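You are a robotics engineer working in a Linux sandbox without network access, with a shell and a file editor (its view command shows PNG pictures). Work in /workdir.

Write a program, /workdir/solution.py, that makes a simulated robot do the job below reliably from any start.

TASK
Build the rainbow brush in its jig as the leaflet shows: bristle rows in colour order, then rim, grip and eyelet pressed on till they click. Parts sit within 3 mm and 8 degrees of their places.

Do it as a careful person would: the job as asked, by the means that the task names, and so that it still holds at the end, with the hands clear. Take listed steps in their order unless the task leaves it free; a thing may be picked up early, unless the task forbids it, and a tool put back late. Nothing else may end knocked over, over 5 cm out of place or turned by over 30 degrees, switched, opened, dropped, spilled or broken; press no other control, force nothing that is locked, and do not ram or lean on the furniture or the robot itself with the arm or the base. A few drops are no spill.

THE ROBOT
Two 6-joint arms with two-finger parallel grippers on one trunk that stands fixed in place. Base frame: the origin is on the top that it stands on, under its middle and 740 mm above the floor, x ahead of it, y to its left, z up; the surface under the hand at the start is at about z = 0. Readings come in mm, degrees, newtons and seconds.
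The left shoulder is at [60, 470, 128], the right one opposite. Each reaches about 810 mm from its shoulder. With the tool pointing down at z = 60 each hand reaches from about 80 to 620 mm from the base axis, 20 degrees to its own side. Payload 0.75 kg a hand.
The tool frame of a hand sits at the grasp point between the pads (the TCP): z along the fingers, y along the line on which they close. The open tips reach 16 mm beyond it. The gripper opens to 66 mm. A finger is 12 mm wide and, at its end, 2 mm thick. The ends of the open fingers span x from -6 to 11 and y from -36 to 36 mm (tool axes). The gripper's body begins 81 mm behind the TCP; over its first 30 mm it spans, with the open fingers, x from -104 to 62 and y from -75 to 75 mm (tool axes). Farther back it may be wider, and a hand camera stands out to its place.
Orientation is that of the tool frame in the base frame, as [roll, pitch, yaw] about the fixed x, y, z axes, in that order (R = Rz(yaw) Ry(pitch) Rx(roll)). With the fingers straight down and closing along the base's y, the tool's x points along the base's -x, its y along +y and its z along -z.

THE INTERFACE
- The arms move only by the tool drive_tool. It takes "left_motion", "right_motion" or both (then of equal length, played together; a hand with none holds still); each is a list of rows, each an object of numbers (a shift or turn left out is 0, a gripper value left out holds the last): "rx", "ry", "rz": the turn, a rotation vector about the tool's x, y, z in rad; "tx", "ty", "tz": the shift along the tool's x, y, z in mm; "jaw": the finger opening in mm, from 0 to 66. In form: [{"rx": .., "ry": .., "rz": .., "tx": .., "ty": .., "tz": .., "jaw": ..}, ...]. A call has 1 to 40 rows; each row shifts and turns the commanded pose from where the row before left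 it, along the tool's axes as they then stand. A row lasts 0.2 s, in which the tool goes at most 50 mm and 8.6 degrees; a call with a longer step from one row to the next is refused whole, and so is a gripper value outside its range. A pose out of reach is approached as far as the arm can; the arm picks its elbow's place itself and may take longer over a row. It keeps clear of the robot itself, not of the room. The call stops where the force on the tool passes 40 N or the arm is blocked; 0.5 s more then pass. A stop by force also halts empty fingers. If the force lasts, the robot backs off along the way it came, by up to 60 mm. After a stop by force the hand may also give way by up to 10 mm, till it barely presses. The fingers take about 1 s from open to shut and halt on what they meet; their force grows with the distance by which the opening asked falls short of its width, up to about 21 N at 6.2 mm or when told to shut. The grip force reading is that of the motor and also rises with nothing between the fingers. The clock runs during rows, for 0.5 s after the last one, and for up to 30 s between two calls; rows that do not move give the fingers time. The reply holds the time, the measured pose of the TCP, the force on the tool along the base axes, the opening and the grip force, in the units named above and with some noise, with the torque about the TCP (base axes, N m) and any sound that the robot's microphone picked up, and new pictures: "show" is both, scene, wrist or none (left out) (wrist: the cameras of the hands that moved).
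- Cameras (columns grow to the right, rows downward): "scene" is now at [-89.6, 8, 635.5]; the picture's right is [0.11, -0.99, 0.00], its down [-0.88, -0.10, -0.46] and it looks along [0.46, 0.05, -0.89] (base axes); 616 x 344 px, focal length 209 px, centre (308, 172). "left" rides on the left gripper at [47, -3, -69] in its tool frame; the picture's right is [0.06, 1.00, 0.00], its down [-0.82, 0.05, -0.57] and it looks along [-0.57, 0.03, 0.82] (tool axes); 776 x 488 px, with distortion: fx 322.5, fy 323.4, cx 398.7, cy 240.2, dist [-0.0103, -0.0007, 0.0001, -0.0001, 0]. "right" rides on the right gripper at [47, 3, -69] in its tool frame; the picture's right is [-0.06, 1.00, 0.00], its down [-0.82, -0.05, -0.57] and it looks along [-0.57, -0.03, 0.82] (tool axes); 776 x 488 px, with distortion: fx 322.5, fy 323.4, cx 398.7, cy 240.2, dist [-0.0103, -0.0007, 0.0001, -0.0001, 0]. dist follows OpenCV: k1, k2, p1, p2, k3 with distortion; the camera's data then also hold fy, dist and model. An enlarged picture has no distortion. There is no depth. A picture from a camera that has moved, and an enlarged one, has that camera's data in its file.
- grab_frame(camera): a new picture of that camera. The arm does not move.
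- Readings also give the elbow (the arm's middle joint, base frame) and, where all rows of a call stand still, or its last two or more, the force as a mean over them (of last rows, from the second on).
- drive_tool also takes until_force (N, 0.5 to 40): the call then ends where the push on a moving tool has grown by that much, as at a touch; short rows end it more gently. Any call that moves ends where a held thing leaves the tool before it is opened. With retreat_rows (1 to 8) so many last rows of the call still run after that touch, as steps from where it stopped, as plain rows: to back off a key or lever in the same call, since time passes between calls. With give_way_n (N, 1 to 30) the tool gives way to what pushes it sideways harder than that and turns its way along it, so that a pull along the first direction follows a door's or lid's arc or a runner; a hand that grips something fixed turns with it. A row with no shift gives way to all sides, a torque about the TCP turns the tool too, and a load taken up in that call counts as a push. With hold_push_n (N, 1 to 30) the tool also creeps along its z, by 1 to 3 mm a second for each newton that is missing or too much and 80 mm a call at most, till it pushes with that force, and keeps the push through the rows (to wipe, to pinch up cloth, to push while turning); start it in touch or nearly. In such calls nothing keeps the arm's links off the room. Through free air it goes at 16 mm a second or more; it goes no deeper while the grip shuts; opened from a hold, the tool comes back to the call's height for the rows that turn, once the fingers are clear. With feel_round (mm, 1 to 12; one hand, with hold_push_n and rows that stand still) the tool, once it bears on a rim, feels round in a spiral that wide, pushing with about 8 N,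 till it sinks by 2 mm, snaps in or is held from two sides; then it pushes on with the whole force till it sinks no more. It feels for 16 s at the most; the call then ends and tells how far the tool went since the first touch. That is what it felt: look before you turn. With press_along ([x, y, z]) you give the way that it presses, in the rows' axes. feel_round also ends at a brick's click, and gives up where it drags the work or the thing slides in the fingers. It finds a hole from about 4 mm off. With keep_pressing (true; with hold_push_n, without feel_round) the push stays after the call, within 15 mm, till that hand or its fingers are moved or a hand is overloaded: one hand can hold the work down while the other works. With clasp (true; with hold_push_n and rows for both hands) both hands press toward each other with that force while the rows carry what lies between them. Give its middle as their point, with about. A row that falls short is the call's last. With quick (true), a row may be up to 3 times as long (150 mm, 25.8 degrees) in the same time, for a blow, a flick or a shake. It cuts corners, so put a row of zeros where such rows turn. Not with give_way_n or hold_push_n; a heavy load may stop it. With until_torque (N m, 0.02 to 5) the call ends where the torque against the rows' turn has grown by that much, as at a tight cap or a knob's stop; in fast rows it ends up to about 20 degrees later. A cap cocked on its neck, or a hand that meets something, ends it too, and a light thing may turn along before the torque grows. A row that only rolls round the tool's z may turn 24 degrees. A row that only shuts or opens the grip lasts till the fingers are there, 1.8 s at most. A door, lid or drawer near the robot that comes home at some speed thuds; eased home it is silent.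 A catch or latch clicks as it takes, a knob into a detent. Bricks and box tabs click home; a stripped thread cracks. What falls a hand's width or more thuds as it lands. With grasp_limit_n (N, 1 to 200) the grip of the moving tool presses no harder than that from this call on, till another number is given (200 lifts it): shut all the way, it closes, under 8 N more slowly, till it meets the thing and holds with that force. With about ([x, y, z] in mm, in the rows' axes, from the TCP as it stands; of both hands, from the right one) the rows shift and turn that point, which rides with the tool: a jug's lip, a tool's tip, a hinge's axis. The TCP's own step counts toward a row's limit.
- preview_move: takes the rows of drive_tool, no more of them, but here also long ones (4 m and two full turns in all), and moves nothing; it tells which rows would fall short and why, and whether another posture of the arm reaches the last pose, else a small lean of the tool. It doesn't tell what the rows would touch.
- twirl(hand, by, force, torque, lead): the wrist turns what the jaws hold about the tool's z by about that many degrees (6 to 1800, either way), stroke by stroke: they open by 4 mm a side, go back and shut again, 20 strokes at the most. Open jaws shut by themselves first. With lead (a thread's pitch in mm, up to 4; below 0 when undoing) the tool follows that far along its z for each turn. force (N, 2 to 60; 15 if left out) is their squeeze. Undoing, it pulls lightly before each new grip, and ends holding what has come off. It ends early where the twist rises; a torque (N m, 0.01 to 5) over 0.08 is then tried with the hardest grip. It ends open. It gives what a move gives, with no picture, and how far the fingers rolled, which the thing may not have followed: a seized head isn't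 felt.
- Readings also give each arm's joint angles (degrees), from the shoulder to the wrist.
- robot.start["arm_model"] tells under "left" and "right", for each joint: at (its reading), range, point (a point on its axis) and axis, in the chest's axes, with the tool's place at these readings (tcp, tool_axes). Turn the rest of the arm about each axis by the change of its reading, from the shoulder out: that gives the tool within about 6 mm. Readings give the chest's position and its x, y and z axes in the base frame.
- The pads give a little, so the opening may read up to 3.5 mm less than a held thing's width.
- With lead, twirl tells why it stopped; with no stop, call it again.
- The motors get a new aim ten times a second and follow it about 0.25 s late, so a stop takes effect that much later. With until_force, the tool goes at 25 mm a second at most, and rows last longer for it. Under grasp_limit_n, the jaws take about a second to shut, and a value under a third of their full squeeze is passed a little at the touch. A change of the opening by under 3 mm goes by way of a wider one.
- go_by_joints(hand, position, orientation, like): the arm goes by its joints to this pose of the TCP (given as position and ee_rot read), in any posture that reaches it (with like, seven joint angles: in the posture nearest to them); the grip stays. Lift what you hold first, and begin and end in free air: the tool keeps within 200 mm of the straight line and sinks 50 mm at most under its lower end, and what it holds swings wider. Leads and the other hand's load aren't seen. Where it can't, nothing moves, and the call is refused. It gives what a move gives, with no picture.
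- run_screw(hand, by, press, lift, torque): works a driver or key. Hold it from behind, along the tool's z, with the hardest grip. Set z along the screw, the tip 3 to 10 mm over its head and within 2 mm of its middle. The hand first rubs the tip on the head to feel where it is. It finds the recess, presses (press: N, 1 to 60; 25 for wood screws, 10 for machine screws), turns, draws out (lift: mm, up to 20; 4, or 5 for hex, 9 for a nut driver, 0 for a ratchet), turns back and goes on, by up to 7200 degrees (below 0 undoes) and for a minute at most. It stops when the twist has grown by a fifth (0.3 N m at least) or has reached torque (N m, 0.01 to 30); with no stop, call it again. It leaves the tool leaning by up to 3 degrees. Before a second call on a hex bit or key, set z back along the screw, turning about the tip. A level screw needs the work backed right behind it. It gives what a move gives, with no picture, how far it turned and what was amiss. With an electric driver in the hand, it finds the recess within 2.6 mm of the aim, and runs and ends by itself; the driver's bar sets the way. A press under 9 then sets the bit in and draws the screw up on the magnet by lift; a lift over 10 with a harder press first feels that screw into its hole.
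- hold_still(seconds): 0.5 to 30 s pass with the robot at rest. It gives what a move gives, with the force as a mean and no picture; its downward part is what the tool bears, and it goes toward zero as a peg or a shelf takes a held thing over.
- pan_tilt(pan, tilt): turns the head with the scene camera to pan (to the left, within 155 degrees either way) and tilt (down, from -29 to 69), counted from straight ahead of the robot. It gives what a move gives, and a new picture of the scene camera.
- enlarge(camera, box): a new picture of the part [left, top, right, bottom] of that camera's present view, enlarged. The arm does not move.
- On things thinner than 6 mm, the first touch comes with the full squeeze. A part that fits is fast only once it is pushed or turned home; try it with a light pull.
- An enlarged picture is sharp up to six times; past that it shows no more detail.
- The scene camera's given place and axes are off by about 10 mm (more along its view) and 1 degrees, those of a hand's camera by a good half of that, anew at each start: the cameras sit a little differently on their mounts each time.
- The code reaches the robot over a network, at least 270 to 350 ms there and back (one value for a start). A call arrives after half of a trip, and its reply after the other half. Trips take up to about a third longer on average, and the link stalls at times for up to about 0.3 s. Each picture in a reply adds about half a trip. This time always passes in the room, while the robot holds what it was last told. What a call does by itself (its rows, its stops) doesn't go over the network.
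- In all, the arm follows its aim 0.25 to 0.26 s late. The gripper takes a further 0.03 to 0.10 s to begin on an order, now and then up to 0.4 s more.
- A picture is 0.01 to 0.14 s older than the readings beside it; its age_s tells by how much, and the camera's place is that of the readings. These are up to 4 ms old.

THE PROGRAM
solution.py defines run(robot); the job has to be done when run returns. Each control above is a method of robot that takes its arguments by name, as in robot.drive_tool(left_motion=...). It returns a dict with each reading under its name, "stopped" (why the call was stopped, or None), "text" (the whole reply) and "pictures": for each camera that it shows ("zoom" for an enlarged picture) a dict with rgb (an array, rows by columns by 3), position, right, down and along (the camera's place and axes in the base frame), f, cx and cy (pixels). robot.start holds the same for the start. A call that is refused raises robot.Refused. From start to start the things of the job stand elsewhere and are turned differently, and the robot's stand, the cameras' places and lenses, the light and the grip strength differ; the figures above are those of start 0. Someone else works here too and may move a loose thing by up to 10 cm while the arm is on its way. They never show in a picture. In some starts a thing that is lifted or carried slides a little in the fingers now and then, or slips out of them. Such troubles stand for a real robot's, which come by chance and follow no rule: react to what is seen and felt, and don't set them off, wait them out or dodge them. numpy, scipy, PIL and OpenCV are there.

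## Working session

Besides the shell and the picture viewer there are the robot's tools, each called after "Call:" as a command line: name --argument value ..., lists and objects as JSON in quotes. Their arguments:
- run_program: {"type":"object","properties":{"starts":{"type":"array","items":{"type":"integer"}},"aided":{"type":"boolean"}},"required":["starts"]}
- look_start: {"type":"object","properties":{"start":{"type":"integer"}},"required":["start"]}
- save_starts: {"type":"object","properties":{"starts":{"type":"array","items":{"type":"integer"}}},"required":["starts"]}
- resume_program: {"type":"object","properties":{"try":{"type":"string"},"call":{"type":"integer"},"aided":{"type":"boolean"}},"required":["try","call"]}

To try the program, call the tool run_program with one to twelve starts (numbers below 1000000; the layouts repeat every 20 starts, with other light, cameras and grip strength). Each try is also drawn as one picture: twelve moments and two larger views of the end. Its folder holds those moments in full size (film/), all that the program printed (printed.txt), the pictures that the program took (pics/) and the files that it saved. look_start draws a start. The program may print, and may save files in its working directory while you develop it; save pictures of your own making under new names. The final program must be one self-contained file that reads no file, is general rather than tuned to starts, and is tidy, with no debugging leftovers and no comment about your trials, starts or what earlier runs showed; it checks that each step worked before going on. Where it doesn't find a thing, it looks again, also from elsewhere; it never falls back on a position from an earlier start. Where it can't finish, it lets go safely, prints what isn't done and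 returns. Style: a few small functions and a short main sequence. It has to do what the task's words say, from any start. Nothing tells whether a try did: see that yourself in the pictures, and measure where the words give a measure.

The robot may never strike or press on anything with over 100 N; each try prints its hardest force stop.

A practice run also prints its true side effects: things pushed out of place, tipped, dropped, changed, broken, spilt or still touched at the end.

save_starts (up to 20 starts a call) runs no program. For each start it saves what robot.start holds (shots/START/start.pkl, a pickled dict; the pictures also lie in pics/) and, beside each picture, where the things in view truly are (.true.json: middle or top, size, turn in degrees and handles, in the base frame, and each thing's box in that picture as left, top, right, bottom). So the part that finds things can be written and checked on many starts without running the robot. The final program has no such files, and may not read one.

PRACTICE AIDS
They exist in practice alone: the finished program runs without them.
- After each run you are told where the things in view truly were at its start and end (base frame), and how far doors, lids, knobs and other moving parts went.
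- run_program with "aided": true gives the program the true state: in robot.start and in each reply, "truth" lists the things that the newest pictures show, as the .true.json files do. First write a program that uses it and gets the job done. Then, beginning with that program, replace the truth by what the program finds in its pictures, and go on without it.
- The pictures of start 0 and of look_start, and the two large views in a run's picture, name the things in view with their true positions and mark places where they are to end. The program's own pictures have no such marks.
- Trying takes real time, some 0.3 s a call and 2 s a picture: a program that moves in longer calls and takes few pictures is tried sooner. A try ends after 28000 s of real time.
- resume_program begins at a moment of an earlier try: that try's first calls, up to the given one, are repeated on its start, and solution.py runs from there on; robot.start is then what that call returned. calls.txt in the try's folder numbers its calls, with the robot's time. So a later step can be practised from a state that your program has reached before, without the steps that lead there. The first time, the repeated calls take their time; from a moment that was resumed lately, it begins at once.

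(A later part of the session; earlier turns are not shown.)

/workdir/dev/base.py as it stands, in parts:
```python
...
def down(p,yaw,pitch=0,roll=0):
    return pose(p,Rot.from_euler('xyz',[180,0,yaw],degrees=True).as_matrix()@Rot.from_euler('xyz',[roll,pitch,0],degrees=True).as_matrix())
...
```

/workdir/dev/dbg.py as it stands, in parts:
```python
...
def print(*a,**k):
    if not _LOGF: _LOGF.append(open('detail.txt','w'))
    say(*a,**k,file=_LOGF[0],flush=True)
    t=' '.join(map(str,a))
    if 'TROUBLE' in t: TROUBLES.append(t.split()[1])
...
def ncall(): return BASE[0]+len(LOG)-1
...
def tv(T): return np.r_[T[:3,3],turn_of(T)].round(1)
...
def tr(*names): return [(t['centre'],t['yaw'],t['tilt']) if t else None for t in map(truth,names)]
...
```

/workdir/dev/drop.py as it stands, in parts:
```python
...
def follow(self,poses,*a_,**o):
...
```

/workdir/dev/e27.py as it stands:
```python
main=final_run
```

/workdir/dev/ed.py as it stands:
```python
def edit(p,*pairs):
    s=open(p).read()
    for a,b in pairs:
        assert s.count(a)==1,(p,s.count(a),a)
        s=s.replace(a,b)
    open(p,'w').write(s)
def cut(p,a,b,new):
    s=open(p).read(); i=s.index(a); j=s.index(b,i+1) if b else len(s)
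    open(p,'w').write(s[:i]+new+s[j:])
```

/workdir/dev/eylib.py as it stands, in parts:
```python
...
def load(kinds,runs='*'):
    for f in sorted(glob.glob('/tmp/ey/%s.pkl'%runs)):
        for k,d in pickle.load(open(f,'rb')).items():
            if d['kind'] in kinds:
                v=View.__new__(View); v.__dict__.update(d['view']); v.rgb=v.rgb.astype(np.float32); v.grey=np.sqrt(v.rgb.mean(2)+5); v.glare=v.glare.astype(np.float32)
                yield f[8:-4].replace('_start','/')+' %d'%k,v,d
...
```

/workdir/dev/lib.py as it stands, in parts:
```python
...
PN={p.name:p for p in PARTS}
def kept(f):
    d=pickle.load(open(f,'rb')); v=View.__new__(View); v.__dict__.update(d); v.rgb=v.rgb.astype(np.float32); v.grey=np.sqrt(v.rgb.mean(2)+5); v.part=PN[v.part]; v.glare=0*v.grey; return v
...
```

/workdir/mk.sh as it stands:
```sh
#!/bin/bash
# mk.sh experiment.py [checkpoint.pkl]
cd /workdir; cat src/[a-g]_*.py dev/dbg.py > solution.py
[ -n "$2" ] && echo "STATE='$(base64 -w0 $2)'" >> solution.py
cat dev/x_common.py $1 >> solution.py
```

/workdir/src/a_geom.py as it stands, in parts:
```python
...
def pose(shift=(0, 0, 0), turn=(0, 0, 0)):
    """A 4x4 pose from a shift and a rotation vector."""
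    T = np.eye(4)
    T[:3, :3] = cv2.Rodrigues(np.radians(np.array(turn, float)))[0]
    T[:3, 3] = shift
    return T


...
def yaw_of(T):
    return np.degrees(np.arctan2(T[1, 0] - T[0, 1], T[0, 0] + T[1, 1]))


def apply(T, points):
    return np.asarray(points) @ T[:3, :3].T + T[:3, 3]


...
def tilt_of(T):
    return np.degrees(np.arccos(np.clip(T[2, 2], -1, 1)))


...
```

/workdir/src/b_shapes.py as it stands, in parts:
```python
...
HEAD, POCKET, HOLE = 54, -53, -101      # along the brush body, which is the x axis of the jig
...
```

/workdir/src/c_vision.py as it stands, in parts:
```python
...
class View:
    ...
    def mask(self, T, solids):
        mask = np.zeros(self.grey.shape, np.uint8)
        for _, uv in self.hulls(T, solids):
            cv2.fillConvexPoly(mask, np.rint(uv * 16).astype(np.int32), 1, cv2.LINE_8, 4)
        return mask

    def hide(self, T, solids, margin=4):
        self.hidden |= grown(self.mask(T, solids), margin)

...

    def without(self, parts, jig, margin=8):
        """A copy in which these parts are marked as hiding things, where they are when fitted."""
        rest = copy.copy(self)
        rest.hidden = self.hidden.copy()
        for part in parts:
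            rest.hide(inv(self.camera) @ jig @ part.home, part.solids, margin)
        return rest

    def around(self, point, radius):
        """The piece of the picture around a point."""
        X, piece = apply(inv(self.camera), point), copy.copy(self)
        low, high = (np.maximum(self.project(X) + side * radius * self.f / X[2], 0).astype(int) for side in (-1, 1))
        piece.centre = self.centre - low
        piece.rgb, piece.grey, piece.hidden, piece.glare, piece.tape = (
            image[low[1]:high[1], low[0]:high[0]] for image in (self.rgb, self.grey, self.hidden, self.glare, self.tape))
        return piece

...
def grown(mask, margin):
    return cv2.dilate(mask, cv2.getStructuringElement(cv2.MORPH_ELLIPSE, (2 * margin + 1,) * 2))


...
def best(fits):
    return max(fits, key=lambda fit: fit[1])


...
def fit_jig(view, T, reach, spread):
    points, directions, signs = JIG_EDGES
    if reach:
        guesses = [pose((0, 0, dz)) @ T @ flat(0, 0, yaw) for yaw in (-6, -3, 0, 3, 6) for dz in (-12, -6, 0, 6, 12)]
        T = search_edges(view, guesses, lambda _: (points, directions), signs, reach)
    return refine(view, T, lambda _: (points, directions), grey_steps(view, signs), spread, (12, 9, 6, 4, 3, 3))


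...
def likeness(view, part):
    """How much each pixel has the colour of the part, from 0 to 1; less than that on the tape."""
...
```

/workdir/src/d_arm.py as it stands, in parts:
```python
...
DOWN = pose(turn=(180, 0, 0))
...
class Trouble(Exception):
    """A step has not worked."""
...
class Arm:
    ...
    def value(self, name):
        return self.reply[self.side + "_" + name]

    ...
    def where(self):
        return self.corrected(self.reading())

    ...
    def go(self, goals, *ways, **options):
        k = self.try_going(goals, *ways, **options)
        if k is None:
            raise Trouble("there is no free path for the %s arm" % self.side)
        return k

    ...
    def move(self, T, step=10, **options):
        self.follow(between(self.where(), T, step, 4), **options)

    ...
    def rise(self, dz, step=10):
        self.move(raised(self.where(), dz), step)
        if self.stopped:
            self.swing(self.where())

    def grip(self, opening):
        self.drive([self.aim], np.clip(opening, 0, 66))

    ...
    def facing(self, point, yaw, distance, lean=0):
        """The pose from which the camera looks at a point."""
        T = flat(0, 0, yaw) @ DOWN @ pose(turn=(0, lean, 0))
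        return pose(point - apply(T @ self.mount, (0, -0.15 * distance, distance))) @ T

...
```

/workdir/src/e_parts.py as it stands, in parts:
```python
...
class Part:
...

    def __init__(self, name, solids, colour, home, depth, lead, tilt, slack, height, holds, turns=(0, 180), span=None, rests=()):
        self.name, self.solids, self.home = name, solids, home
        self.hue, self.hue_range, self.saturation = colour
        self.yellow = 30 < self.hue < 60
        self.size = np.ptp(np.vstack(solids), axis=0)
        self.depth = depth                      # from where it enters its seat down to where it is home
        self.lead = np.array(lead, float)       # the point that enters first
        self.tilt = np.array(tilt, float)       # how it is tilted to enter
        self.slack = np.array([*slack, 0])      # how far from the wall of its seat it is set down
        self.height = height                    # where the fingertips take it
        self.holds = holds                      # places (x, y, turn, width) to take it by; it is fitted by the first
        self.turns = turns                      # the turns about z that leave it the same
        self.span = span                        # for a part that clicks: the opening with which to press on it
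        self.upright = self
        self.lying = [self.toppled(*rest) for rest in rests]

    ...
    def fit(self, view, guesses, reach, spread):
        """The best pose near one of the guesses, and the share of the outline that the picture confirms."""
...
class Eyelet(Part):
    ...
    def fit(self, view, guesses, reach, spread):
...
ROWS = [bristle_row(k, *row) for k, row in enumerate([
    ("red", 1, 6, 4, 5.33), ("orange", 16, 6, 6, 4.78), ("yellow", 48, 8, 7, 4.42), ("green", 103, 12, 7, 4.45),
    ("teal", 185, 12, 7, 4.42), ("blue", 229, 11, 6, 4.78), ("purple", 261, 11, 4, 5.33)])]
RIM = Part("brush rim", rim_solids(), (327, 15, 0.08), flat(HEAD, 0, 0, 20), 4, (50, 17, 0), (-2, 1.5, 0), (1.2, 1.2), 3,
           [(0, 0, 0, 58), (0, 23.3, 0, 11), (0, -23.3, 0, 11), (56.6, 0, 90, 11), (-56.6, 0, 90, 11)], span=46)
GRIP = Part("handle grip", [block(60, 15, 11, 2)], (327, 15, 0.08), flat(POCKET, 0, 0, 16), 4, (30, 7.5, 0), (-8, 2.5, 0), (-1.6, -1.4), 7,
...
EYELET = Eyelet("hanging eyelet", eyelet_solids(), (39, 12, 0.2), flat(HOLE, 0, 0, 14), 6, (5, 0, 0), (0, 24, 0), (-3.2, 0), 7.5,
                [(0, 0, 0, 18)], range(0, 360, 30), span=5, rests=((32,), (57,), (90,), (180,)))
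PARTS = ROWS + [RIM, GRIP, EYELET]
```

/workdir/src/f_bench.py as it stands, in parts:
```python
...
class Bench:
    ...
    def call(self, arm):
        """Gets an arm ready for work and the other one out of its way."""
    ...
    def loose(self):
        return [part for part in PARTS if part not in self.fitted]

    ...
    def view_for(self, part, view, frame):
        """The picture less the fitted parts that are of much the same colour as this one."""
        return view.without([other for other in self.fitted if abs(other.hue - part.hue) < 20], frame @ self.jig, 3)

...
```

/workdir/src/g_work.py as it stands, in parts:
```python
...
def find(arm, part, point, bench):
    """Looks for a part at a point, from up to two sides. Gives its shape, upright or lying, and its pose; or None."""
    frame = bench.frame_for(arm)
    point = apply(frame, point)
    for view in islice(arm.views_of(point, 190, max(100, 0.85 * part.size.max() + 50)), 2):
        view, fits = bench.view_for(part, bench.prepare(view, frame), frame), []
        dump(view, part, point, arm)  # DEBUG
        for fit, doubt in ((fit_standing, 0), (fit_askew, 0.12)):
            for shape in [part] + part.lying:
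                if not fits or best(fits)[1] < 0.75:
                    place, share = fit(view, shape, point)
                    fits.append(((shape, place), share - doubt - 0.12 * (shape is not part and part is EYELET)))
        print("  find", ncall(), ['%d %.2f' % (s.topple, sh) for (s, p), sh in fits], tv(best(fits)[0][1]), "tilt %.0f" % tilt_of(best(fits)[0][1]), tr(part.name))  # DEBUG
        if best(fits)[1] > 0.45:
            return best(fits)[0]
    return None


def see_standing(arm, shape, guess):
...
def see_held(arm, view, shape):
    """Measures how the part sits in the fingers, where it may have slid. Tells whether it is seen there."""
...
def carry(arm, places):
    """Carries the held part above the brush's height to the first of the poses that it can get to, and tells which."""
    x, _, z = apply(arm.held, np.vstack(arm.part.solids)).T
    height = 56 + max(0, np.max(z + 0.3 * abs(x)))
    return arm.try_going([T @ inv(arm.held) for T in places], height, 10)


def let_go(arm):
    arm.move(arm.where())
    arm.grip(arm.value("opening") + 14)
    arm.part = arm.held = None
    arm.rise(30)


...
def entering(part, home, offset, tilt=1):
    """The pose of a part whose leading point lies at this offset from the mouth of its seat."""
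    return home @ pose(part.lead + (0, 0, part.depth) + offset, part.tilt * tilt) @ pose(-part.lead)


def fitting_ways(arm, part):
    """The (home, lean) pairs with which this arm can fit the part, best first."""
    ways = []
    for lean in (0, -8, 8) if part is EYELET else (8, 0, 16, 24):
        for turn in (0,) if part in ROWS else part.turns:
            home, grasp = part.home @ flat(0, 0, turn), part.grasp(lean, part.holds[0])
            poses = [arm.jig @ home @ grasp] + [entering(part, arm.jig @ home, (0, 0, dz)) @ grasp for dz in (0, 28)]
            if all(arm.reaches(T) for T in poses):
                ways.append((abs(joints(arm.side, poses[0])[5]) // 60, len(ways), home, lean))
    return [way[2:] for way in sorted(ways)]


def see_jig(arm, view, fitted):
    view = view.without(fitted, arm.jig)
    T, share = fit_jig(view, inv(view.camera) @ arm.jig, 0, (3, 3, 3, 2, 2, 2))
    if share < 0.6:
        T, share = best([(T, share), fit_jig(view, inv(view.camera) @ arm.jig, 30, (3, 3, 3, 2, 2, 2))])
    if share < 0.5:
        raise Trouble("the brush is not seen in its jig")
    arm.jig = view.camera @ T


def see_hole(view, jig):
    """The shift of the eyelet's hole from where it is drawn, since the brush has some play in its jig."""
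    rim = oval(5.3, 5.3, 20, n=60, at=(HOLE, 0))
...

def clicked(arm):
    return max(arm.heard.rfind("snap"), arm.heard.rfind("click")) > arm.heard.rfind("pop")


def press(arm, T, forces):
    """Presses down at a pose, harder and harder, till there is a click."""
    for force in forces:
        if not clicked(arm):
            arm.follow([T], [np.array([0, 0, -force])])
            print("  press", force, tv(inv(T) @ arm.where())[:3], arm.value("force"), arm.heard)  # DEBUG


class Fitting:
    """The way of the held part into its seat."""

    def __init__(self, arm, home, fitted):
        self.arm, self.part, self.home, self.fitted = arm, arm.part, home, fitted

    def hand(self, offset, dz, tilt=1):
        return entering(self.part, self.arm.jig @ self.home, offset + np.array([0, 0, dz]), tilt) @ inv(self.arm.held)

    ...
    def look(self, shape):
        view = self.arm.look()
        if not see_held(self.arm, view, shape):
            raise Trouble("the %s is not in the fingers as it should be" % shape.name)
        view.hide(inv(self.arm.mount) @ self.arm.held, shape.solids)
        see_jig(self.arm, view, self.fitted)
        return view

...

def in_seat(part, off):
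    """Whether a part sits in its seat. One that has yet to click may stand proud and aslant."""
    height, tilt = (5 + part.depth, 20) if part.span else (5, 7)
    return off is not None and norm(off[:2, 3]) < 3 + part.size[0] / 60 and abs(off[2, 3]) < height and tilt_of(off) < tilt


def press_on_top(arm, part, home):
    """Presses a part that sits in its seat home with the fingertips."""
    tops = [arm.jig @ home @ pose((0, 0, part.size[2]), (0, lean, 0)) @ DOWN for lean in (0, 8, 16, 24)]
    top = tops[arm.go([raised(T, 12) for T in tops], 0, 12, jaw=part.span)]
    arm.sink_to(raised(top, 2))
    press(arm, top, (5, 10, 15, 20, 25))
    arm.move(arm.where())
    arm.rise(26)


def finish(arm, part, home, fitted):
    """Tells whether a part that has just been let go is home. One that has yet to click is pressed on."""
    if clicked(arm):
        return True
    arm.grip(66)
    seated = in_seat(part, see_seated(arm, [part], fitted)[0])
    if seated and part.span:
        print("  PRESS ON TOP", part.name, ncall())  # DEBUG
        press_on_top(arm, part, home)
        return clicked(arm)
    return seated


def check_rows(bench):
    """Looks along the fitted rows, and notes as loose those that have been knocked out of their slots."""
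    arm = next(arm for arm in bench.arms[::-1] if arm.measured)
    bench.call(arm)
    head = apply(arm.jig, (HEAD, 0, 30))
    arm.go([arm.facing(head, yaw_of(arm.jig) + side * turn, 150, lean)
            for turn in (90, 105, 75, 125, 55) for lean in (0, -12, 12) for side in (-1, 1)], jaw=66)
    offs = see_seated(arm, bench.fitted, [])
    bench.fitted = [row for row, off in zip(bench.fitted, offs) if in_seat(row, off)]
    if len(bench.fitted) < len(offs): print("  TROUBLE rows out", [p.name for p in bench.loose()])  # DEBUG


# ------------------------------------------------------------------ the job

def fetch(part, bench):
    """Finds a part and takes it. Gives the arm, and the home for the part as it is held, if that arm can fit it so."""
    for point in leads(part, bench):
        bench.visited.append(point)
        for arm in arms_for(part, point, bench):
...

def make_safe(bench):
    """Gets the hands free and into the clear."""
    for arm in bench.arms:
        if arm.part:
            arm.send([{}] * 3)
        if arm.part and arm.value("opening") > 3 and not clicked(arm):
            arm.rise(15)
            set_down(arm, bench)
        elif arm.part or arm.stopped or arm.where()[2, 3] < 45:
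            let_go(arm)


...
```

```bash
cd /workdir && cp -r src old/src_ctx7 && grep -h "^  hole" runs/04[1-4]_*/detail.txt | cut -c7-30 | tr '\n' ';' | cut -c1-1800; python3 - <<'EOF'
exec(open('dev/ed.py').read())
cut('src/c_vision.py','    def without(self','    def around(','''    def without(self, things, margin):
        """A copy in which these things, each a pose in the room and its solids, hide what is behind them."""
        rest = copy.copy(self)
        rest.hidden = self.hidden.copy()
        for T, solids in things:
            rest.hide(inv(self.camera) @ T, solids, margin)
        return rest

''')
edit('src/f_bench.py',("view.without([other for other in self.fitted if abs(other.hue - part.hue) < 20], frame @ self.jig, 3)",
 "view.without([(frame @ self.jig @ other.home, other.solids) for other in self.fitted if abs(other.hue - part.hue) < 20], 3)"))
edit('src/e_parts.py',
 ("height, holds, turns=(0, 180), span=None, rests=()):","height, holds,\n                 leans=(8, 0, 16), turns=(0, 180), span=None, rests=()):"),
 ("        self.turns = turns                      # the turns","        self.leans = leans                      # the leans of the hand with which it is fitted, best first\n        self.turns = turns                      # the turns"),
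 ("(-56.6, 0, 90, 11)], span=46)","(-56.6, 0, 90, 11)], (8, 0), span=46)"),
 ("[(0, 0, 0, 18)], range(0, 360, 30)","[(0, 0, 0, 18)], (0, -8, 8), range(0, 360, 30)"))
edit('src/g_work.py',("    for lean in (0, -8, 8) if part is EYELET else (8, 0, 16, 24):\n","    for lean in part.leans:\n"))
cut('src/g_work.py','def see_jig(','def clicked(','''def see_jig(arm, view, fitted):
    """Corrects the arm's idea of where the jig is, unless the picture shows too little of it."""
    view = view.without([(arm.jig @ part.home, part.solids[part in ROWS:]) for part in fitted], 5)
    fits, below = [(arm.jig, 0.45)], apply(inv(arm.jig), arm.where()[:3, 3]) * (1, 1, 0) + (0, 0, 22)
    for dx, reach in ((0, 0), (0, 30), (-3.5, 0), (3.5, 0)):
        if best(fits)[1] < 0.7:
            T, share = fit_jig(view, inv(view.camera) @ arm.jig @ pose((dx, 0, 0)), reach, (3, 3, 3, 2, 2, 2))
            fits.append((view.camera @ T, share - 0.025 * norm(apply(view.camera @ T - arm.jig, below))))
    arm.jig = best(fits)[0]


''')
cut('src/g_work.py','class Fitting:','def press_on_top(','''def in_seat(part, off):
    """Whether a part that is so far off its home sits in its seat. One that has yet to click may stand proud and aslant."""
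    height, tilt = (5 + part.depth, 20) if part.span else (5, 7)
    return norm(off[:2, 3]) < 3 + part.size[0] / 60 and abs(off[2, 3]) < height and tilt_of(off) < tilt


class Fitting:
    """The way of the held part into its seat."""

    def __init__(self, arm, home, fitted):
        self.arm, self.part, self.home, self.fitted = arm, arm.part, home, fitted

    def hand(self, offset, dz, tilt=1):
        return entering(self.part, self.arm.jig @ self.home, offset + np.array([0, 0, dz]), tilt) @ inv(self.arm.held)

    def off(self):
        return inv(self.arm.jig @ self.home) @ self.arm.where() @ self.arm.held

    def lead(self):
        """Where the leading point is, from the mouth of the seat."""
        return apply(self.off(), self.part.lead) - self.part.lead - (0, 0, self.part.depth)

    def look(self, shape):
        view = self.arm.look()
        if not see_held(self.arm, view, shape):
            raise Trouble("the %s is not in the fingers as it should be" % shape.name)
        view.hide(inv(self.arm.mount) @ self.arm.held, shape.solids)
        see_jig(self.arm, view, self.fitted)

    def line_up(self, slack):
        self.look(self.part)
        for dz in (6, 4, 4, 4):
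            self.arm.move(self.hand(slack, dz), 6)
            self.look(self.part)
            print("  hover", ncall(), self.lead() - slack, "held", tv(DOWN @ self.arm.held))  # DEBUG
            if norm((self.lead() - slack)[:2]) < 1.5:
                break

    def tilt_in(self, slack):
        """Sets the leading edge into the seat, pushes it to the wall, and levels the part on the way down.

        Tells how deep that edge has been."""
        arm, push, steps = self.arm, -1.8 * (self.arm.jig @ self.home)[:3, :3] @ np.sign(slack), np.linspace(0, 1, 5)[1:]
        arm.move(self.hand(slack, -1.5), 3)
        if self.lead()[2] > -0.7:
            print("  shallow", self.lead())  # DEBUG
            arm.move(self.hand(slack, -1.5), 3, trim=arm.lag)
        print("  dip", self.lead(), arm.value("force"), tr(self.part.name))  # DEBUG
        arm.follow([self.hand(slack / 2, -2.5), self.hand(0, -3), self.hand(0, -4)], [push / 1.8, push, push])
        print("  push", self.lead(), arm.value("force"), tr(self.part.name))  # DEBUG
        depth = -self.lead()[2]
        arm.follow([self.hand(0, -4 - (self.part.depth - 3) * s, 1 - s) for s in steps], [push * (1 - s * s) for s in steps])
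        print("  level", self.lead(), arm.value("force"), arm.heard, tr(self.part.name, "brush body"))  # DEBUG
        return max(depth, -self.lead()[2])

    def attempt(self, slack):
        """Tells whether the part has gone into its seat."""
        arm, part = self.arm, self.part
        self.line_up(slack)
        if self.tilt_in(slack) > 1 and part.span:
            press(arm, self.hand(0, -part.depth, 0), (4, 8) if part is EYELET else (5, 10, 15))
        if clicked(arm):
            return True
        self.look(part.seated())
        print("  seen", self.lead(), tv(self.off()), tr(part.name))  # DEBUG
        return in_seat(part, self.off()) and self.off()[2, 3] < 0.72 * part.depth

    def do(self):
        if carry(self.arm, [entering(self.part, self.arm.jig @ self.home, self.part.slack + (0, 0, 26))]) is None:
            raise Trouble("there is no free path to the seat of the " + self.part.name)
        for scale in (1, 0.4, 1.7, 1):
            if self.attempt(scale * self.part.slack):
                return let_go(self.arm)
            print("  MISS", self.part.name, ncall())  # DEBUG
            self.arm.move(self.arm.where())
            self.arm.rise(14 - self.lead()[2], step=5)
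        raise Trouble("the %s does not go into its seat" % self.part.name)


def seen_seated(view, jig, part):
    """Whether the picture shows a part in its seat."""
    shape, home = part.seated(), inv(view.camera) @ jig @ part.home
    T, share = shape.fit(view, [home], 16, (2, 2, 2, 2, 2, 2))
    colour = likeness(view, part)[view.mask(T, shape.solids) > view.hidden]
    print("  home?", ncall(), "%.2f %.2f" % (share, colour.sum() / max(1, len(colour))), tv(inv(home) @ T), tr(part.name, "brush body"))  # DEBUG
    return share > 0.5 and in_seat(part, inv(home) @ T) and (part is EYELET or colour.mean() > 0.2)


''')
cut('src/g_work.py','def finish(','# ------------------------------------------------------------------ the job','''def finish(arm, part, home, fitted):
    """Tells whether a part that has just been let go is home. One that has yet to click is pressed on."""
    if clicked(arm):
        return True
    arm.grip(66)
    view = arm.look()
    see_jig(arm, view, fitted + [part])
    seated = seen_seated(view, arm.jig, part)
    if seated and part.span:
        print("  PRESS ON TOP", part.name, ncall())  # DEBUG
        press_on_top(arm, part, home)
        return clicked(arm)
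    return seated


def check_rows(bench):
    """Looks along the slots to see which rows are in them. Of one that the rim covers, nothing new is known."""
    arm = next(arm for arm in bench.arms[::-1] if arm.measured)
    bench.call(arm)
    arm.go([arm.facing(apply(arm.jig, (HEAD, 0, 30)), yaw_of(arm.jig) + side * turn, 150, lean)
            for turn in (90, 105, 75, 125, 55) for lean in (0, -12, 12) for side in (-1, 1)], jaw=66)
    view = arm.look()
    view.hidden |= grown((likeness(view, RIM) > 0.5).astype(np.uint8), 3)
    jig = see_jig(arm, view, bench.fitted)
    covered = [row for row in bench.fitted if view.hidden[view.mask(inv(view.camera) @ jig @ row.home, row.solids) > 0].mean() > 0.35]
    before = len(bench.fitted)  # DEBUG
    bench.fitted = [row for row in ROWS if row in covered or seen_seated(view, jig, row)]
    if len(bench.fitted) != before: print("  TROUBLE rows out", [p.name for p in bench.loose()])  # DEBUG


''')
edit('src/g_work.py',
 ('''    """Corrects the arm's idea of where the jig is, unless the picture shows too little of it."""''','''    """Where the jig is; where the arm has last seen it, if the picture shows too little of it."""'''),
 ("    arm.jig = best(fits)[0]\n\n\ndef clicked","    return best(fits)[0]\n\n\ndef clicked"),
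 ("        see_jig(self.arm, view, self.fitted)\n","        self.arm.jig = see_jig(self.arm, view, self.fitted)\n"),
 ('''    see_jig(arm, view, fitted + [part])
    seated = seen_seated(view, arm.jig, part)''','''    seated = seen_seated(view, see_jig(arm, view, fitted + [part]), part)'''),
 ('''        try:
            make_safe(bench)
''','''        if goes[part] == 7 or not any(fitting_ways(arm, part) for arm in bench.arms):
            part.leans += (16, 24)
        try:
            make_safe(bench)
'''))
EOF
```

```text
 0.98 [ 0.   0.1  0.   0; 0.98 [ 0.  0.  0. -0.  ; 0.93 [ 0. -0. -0. -0. -; 1.00 [ 0.  0. -0. -0. -; 1.00 [-0. -0.  0. -0.  ; 1.00 [-0.  0.  0. -0.  ; 1.00 [ 0. -0. -0. -0. -; 0.95 [ 0.  0.  0. -0.  ; 0.97 [-0. -0.  0.  0.  ; 1.00 [ 0. -0. -0. -0. -; 1.00 [ 0. -0.  0.  0.  ; 0.88 [ 0.  0.  0. -0.  ; 1.00 [-0. -0.  0. -0.  ; 1.00 [ 0.   0.1  0.  -0; 1.00 [ 0.  0.  0. -0.  ; 1.00 [ 0.  0.  0. -0.  ; 1.00 [-0.  0.  0. -0.  ; 1.00 [ 0.  0. -0.  0. -; 0.90 [ 0. -0.  0.  0.  ; 1.00 [-0.  0.  0. -0.  ; 0.98 [ 0.  0.  0. -0.  ; 1.00 [-0. -0.  0. -0.  ;
```

```bash
cd /workdir && cat > dev/sj4.py <<'EOF'
exec(open('/workdir/dev/lib.py').read())
print=lambda *a,**k:0
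import builtins; pr=builtins.print
class A: pass
last={}; out=[]
for f in sorted(glob.glob('/tmp/sj/j_*.pkl')):
    v=kept(f); v.tape=0*v.grey; s=f.split('_')[1]
    cal=pickle.load(open('/tmp/sj/cal_%s_%s.pk'%(s,v.side),'rb'))
    fitted=[PN[n] for n in v.fitted]; at=v.part.home[:3,3]
    a=A(); a.jig=last.get((s,v.side),cal); a.where=lambda: v.camera@inv(v.mount)
    if v.holding:
        j=see_jig(a,v,fitted); kept_=j is a.jig; last[s,v.side]=j
        T,sh=fit_jig(v.without([(v.jig@p.home,p.solids) for p in fitted],8),inv(v.camera)@v.jig,0,(3,3,3,2,2,2))
        d=apply(inv(cal)@j,at)-at; d0=apply(inv(cal)@v.camera@T,at)-at
        if kept_ or norm(d-d0)>1.2: pr(f[10:18],v.part.name,'KEPT'*kept_,d,d0,'%.2f'%sh)
    elif len(fitted)<=7 and a.where()[2,3]>75:
        v.hidden|=grown((likeness(v,RIM)>0.5).astype(np.uint8),3)
        jig=see_jig(a,v,fitted)
        cov=[v.hidden[v.mask(inv(v.camera)@jig@r.home,r.solids)>0].mean() for r in ROWS]
        pr(f[10:18],'check',len(fitted),'KEPT'*(jig is a.jig),''.join('X' if seen_seated(v,jig,r) else '-' for r in ROWS),np.array(cov))
EOF
time python3 dev/sj4.py
```

```text
138_0383 check 7  XXXXXXX [0. 0. 0. 0. 0. 0. 0.]
139_0109 red bristle row  [-2.22 -1.37  0.45] [-0.54 -1.36  0.53] 0.59
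139_0111 red bristle row  [-2.06 -1.27  0.56] [-5.41 -1.29  0.24] 0.58
139_0383 check 7  XXXXXXX [0.   0.   0.   0.   0.   0.   0.01]
139_0403 check 7  XXXXXXX [0.   0.   0.   0.   0.   0.   0.01]
140_0388 check 7  XXXXXXX [0. 0. 0. 0. 0. 0. 0.]
140_0456 brush rim  [-1.48 -0.64  0.3 ] [ 0.99  2.26 -0.8 ] 0.41
140_0472 check 7  XXXXXXX [0. 0. 0. 0. 0. 0. 0.]
140_0493 brush rim  [-1.45 -0.5   0.31] [ 1.82  3.07 -0.72] 0.33
140_0509 check 7  XXXXXXX [0. 0. 0. 0. 0. 0. 0.]
140_0542 brush rim  [-1.29 -0.51  0.62] [ 1.36  0.95 -1.44] 0.40
140_0558 check 7  XXXXXXX [0. 0. 0. 0. 0. 0. 0.]
140_0577 brush rim  [-1.54 -0.48  0.03] [ 0.75  2.41 -0.87] 0.40
140_0593 check 7  XXXXXXX [0. 0. 0. 0. 0. 0. 0.]
140_0612 brush rim  [-1.55 -0.5   0.06] [ 2.69  1.11 -3.76] 0.49
140_0614 brush rim  [-1.76 -0.64 -0.46] [15.72 -1.39 -0.45] 0.79
140_0616 brush rim  [-2.03 -0.61 -0.98] [15.95 -1.35 -1.01] 0.89
140_0618 brush rim  [-2.01 -0.38 -1.51] [16.69 -1.4  -1.57] 0.89
140_0620 brush rim  [-2.01 -0.23 -1.95] [16.66 -1.4  -2.04] 0.87
140_0624 brush rim  [-2.55 -0.46 -2.1 ] [15.35 -1.45 -2.34] 0.87
140_0635 check 7  -XXX-XX [0.75 0.4  0.34 0.35 0.36 0.29 0.2 ]
140_0641 check 7  -XXXXXX [0.76 0.4  0.34 0.35 0.36 0.29 0.2 ]
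141_0051 red bristle row  [-2.02 -2.48  0.87] [ 0.68 -2.44  0.91] 0.59
141_0053 red bristle row  [-1.91 -2.3   0.9 ] [-4.11 -2.35  0.54] 0.58
141_0371 check 7  XXXXXXX [0.   0.   0.   0.   0.   0.   0.09]
141_0425 brush rim  [-1.66 -1.68  0.86] [-1.28 -1.05 -1.97] 0.73
142_0350 check 7  XXXXXXX [0.   0.   0.   0.   0.   0.   0.09]
142_0369 brush rim  [-1.52 -0.04  0.06] [-0.78 -0.56 -0.73] 0.74
142_0381 brush rim  [ 1.83 -0.76 -0.99] [-0.96 -0.84 -1.  ] 0.94
142_0383 brush rim  [ 1.23  0.01 -1.17] [-0.55 -0.59 -1.11] 0.73
144_0367 check 7  XXXXXXX [0.   0.   0.   0.   0.   0.   0.06]
144_0388 brush rim  [-1.23 -0.96  0.17] [-2.27 -1.26 -0.42] 0.95
145_0053 red bristle row  [-1.92 -0.87  1.24] [ 0.05 -0.85  1.3 ] 0.50
145_0055 red bristle row  [-2.06 -0.94  1.27] [-0.37 -0.94  1.3 ] 0.57
145_0234 check 2  XX----- [0.02 0.   0.   0.   0.   0.   0.  ]
145_0255 yellow bristle row  [-2.22 -0.06  1.53] [ 0.25 -0.11  1.17] 0.62
145_0257 yellow bristle row  [-2.35  0.01  1.78] [ 0.55 -0.03  1.38] 0.63
145_0259 yellow bristle row  [-2.17 -0.05  1.78] [ 0.8  -0.07  1.36] 0.63
145_0261 yellow bristle row  [-2.47  0.01  1.79] [ 0.42 -0.03  1.39] 0.59
145_0408 check 7  XXXXXXX [0.01 0.   0.   0.   0.   0.   0.  ]
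145_0429 brush rim  [-2.1  -0.05  1.4 ] [-1.2  -0.29  2.53] 0.75
145_0431 brush rim  [-1.93 -1.05  0.79] [-0.66 -1.04  0.75] 0.78
149_0059 red bristle row  [-4.46 -1.84  1.74] [-0.13 -0.8   0.09] 0.44
149_0352 check 7  XXXXXXX [0.   0.   0.   0.   0.   0.   0.09]
150_0348 check 7  XXXXXXX [0.   0.   0.   0.   0.   0.   0.52]
151_0226 check 4  XXXX--- [0.   0.   0.   0.   0.   0.   0.07]
151_0387 check 7  XXXXXXX [0.   0.   0.   0.   0.   0.   0.14]
151_0436 brush rim  [ 0.63 -0.63  0.57] [-0.97 -0.56 -0.18] 0.80
151_0454 check 7  XXXXXXX [0.   0.   0.   0.   0.   0.   0.22]
151_0474 check 7  XXXXXXX [0.   0.   0.   0.   0.   0.   0.08]
151_0505 brush rim  [-0.91 -0.31  0.18] [ 2.18 -0.73 -2.43] 0.61
151_0507 brush rim  [-1.16 -0.82 -0.8 ] [ 7.07 -1.05 -0.81] 0.87
151_0509 brush rim  [-0.81 -0.88 -1.09] [ 5.82 -1.25 -1.09] 0.79
151_0513 brush rim  [-2.07 -1.59 -1.15] [ 6.88 -1.67 -1.28] 0.78
151_0524 check 7  -XXXXXX [0.83 0.43 0.37 0.38 0.35 0.27 0.21]
151_0610 check 6  -XXXXXX [0.85 0.43 0.38 0.37 0.32 0.24 0.26]
151_0692 check 6  -XXXXXX [0.86 0.43 0.37 0.37 0.32 0.25 0.29]
153_0433 check 7  XXXXXXX [0. 0. 0. 0. 0. 0. 0.]
153_0505 brush rim  [-2.01  0.28  0.93] [-1.26 -0.04  1.9 ] 0.94
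153_0507 brush rim  [-1.75 -0.01  1.25] [-1.08 -0.65  0.25] 1.00
real	0m50.128s
user	0m49.291s
sys	0m0.624s
```

```bash
cd /workdir && python3 - <<'EOF'
exec(open('dev/ed.py').read())
edit('src/g_work.py',("> 0].mean() > 0.35]","> 0].mean() > 0.25]"),("        if best(fits)[1] < 0.7:\n            T, share = fit_jig(","        if best(fits)[1] < 0.75:\n            T, share = fit_jig("))
EOF
./mk.sh dev/e27.py && python3 -m pyflakes solution.py 2>/dev/null | head; python3 -c "exec(open('solution.py').read())"
```

```text
(no output)
```

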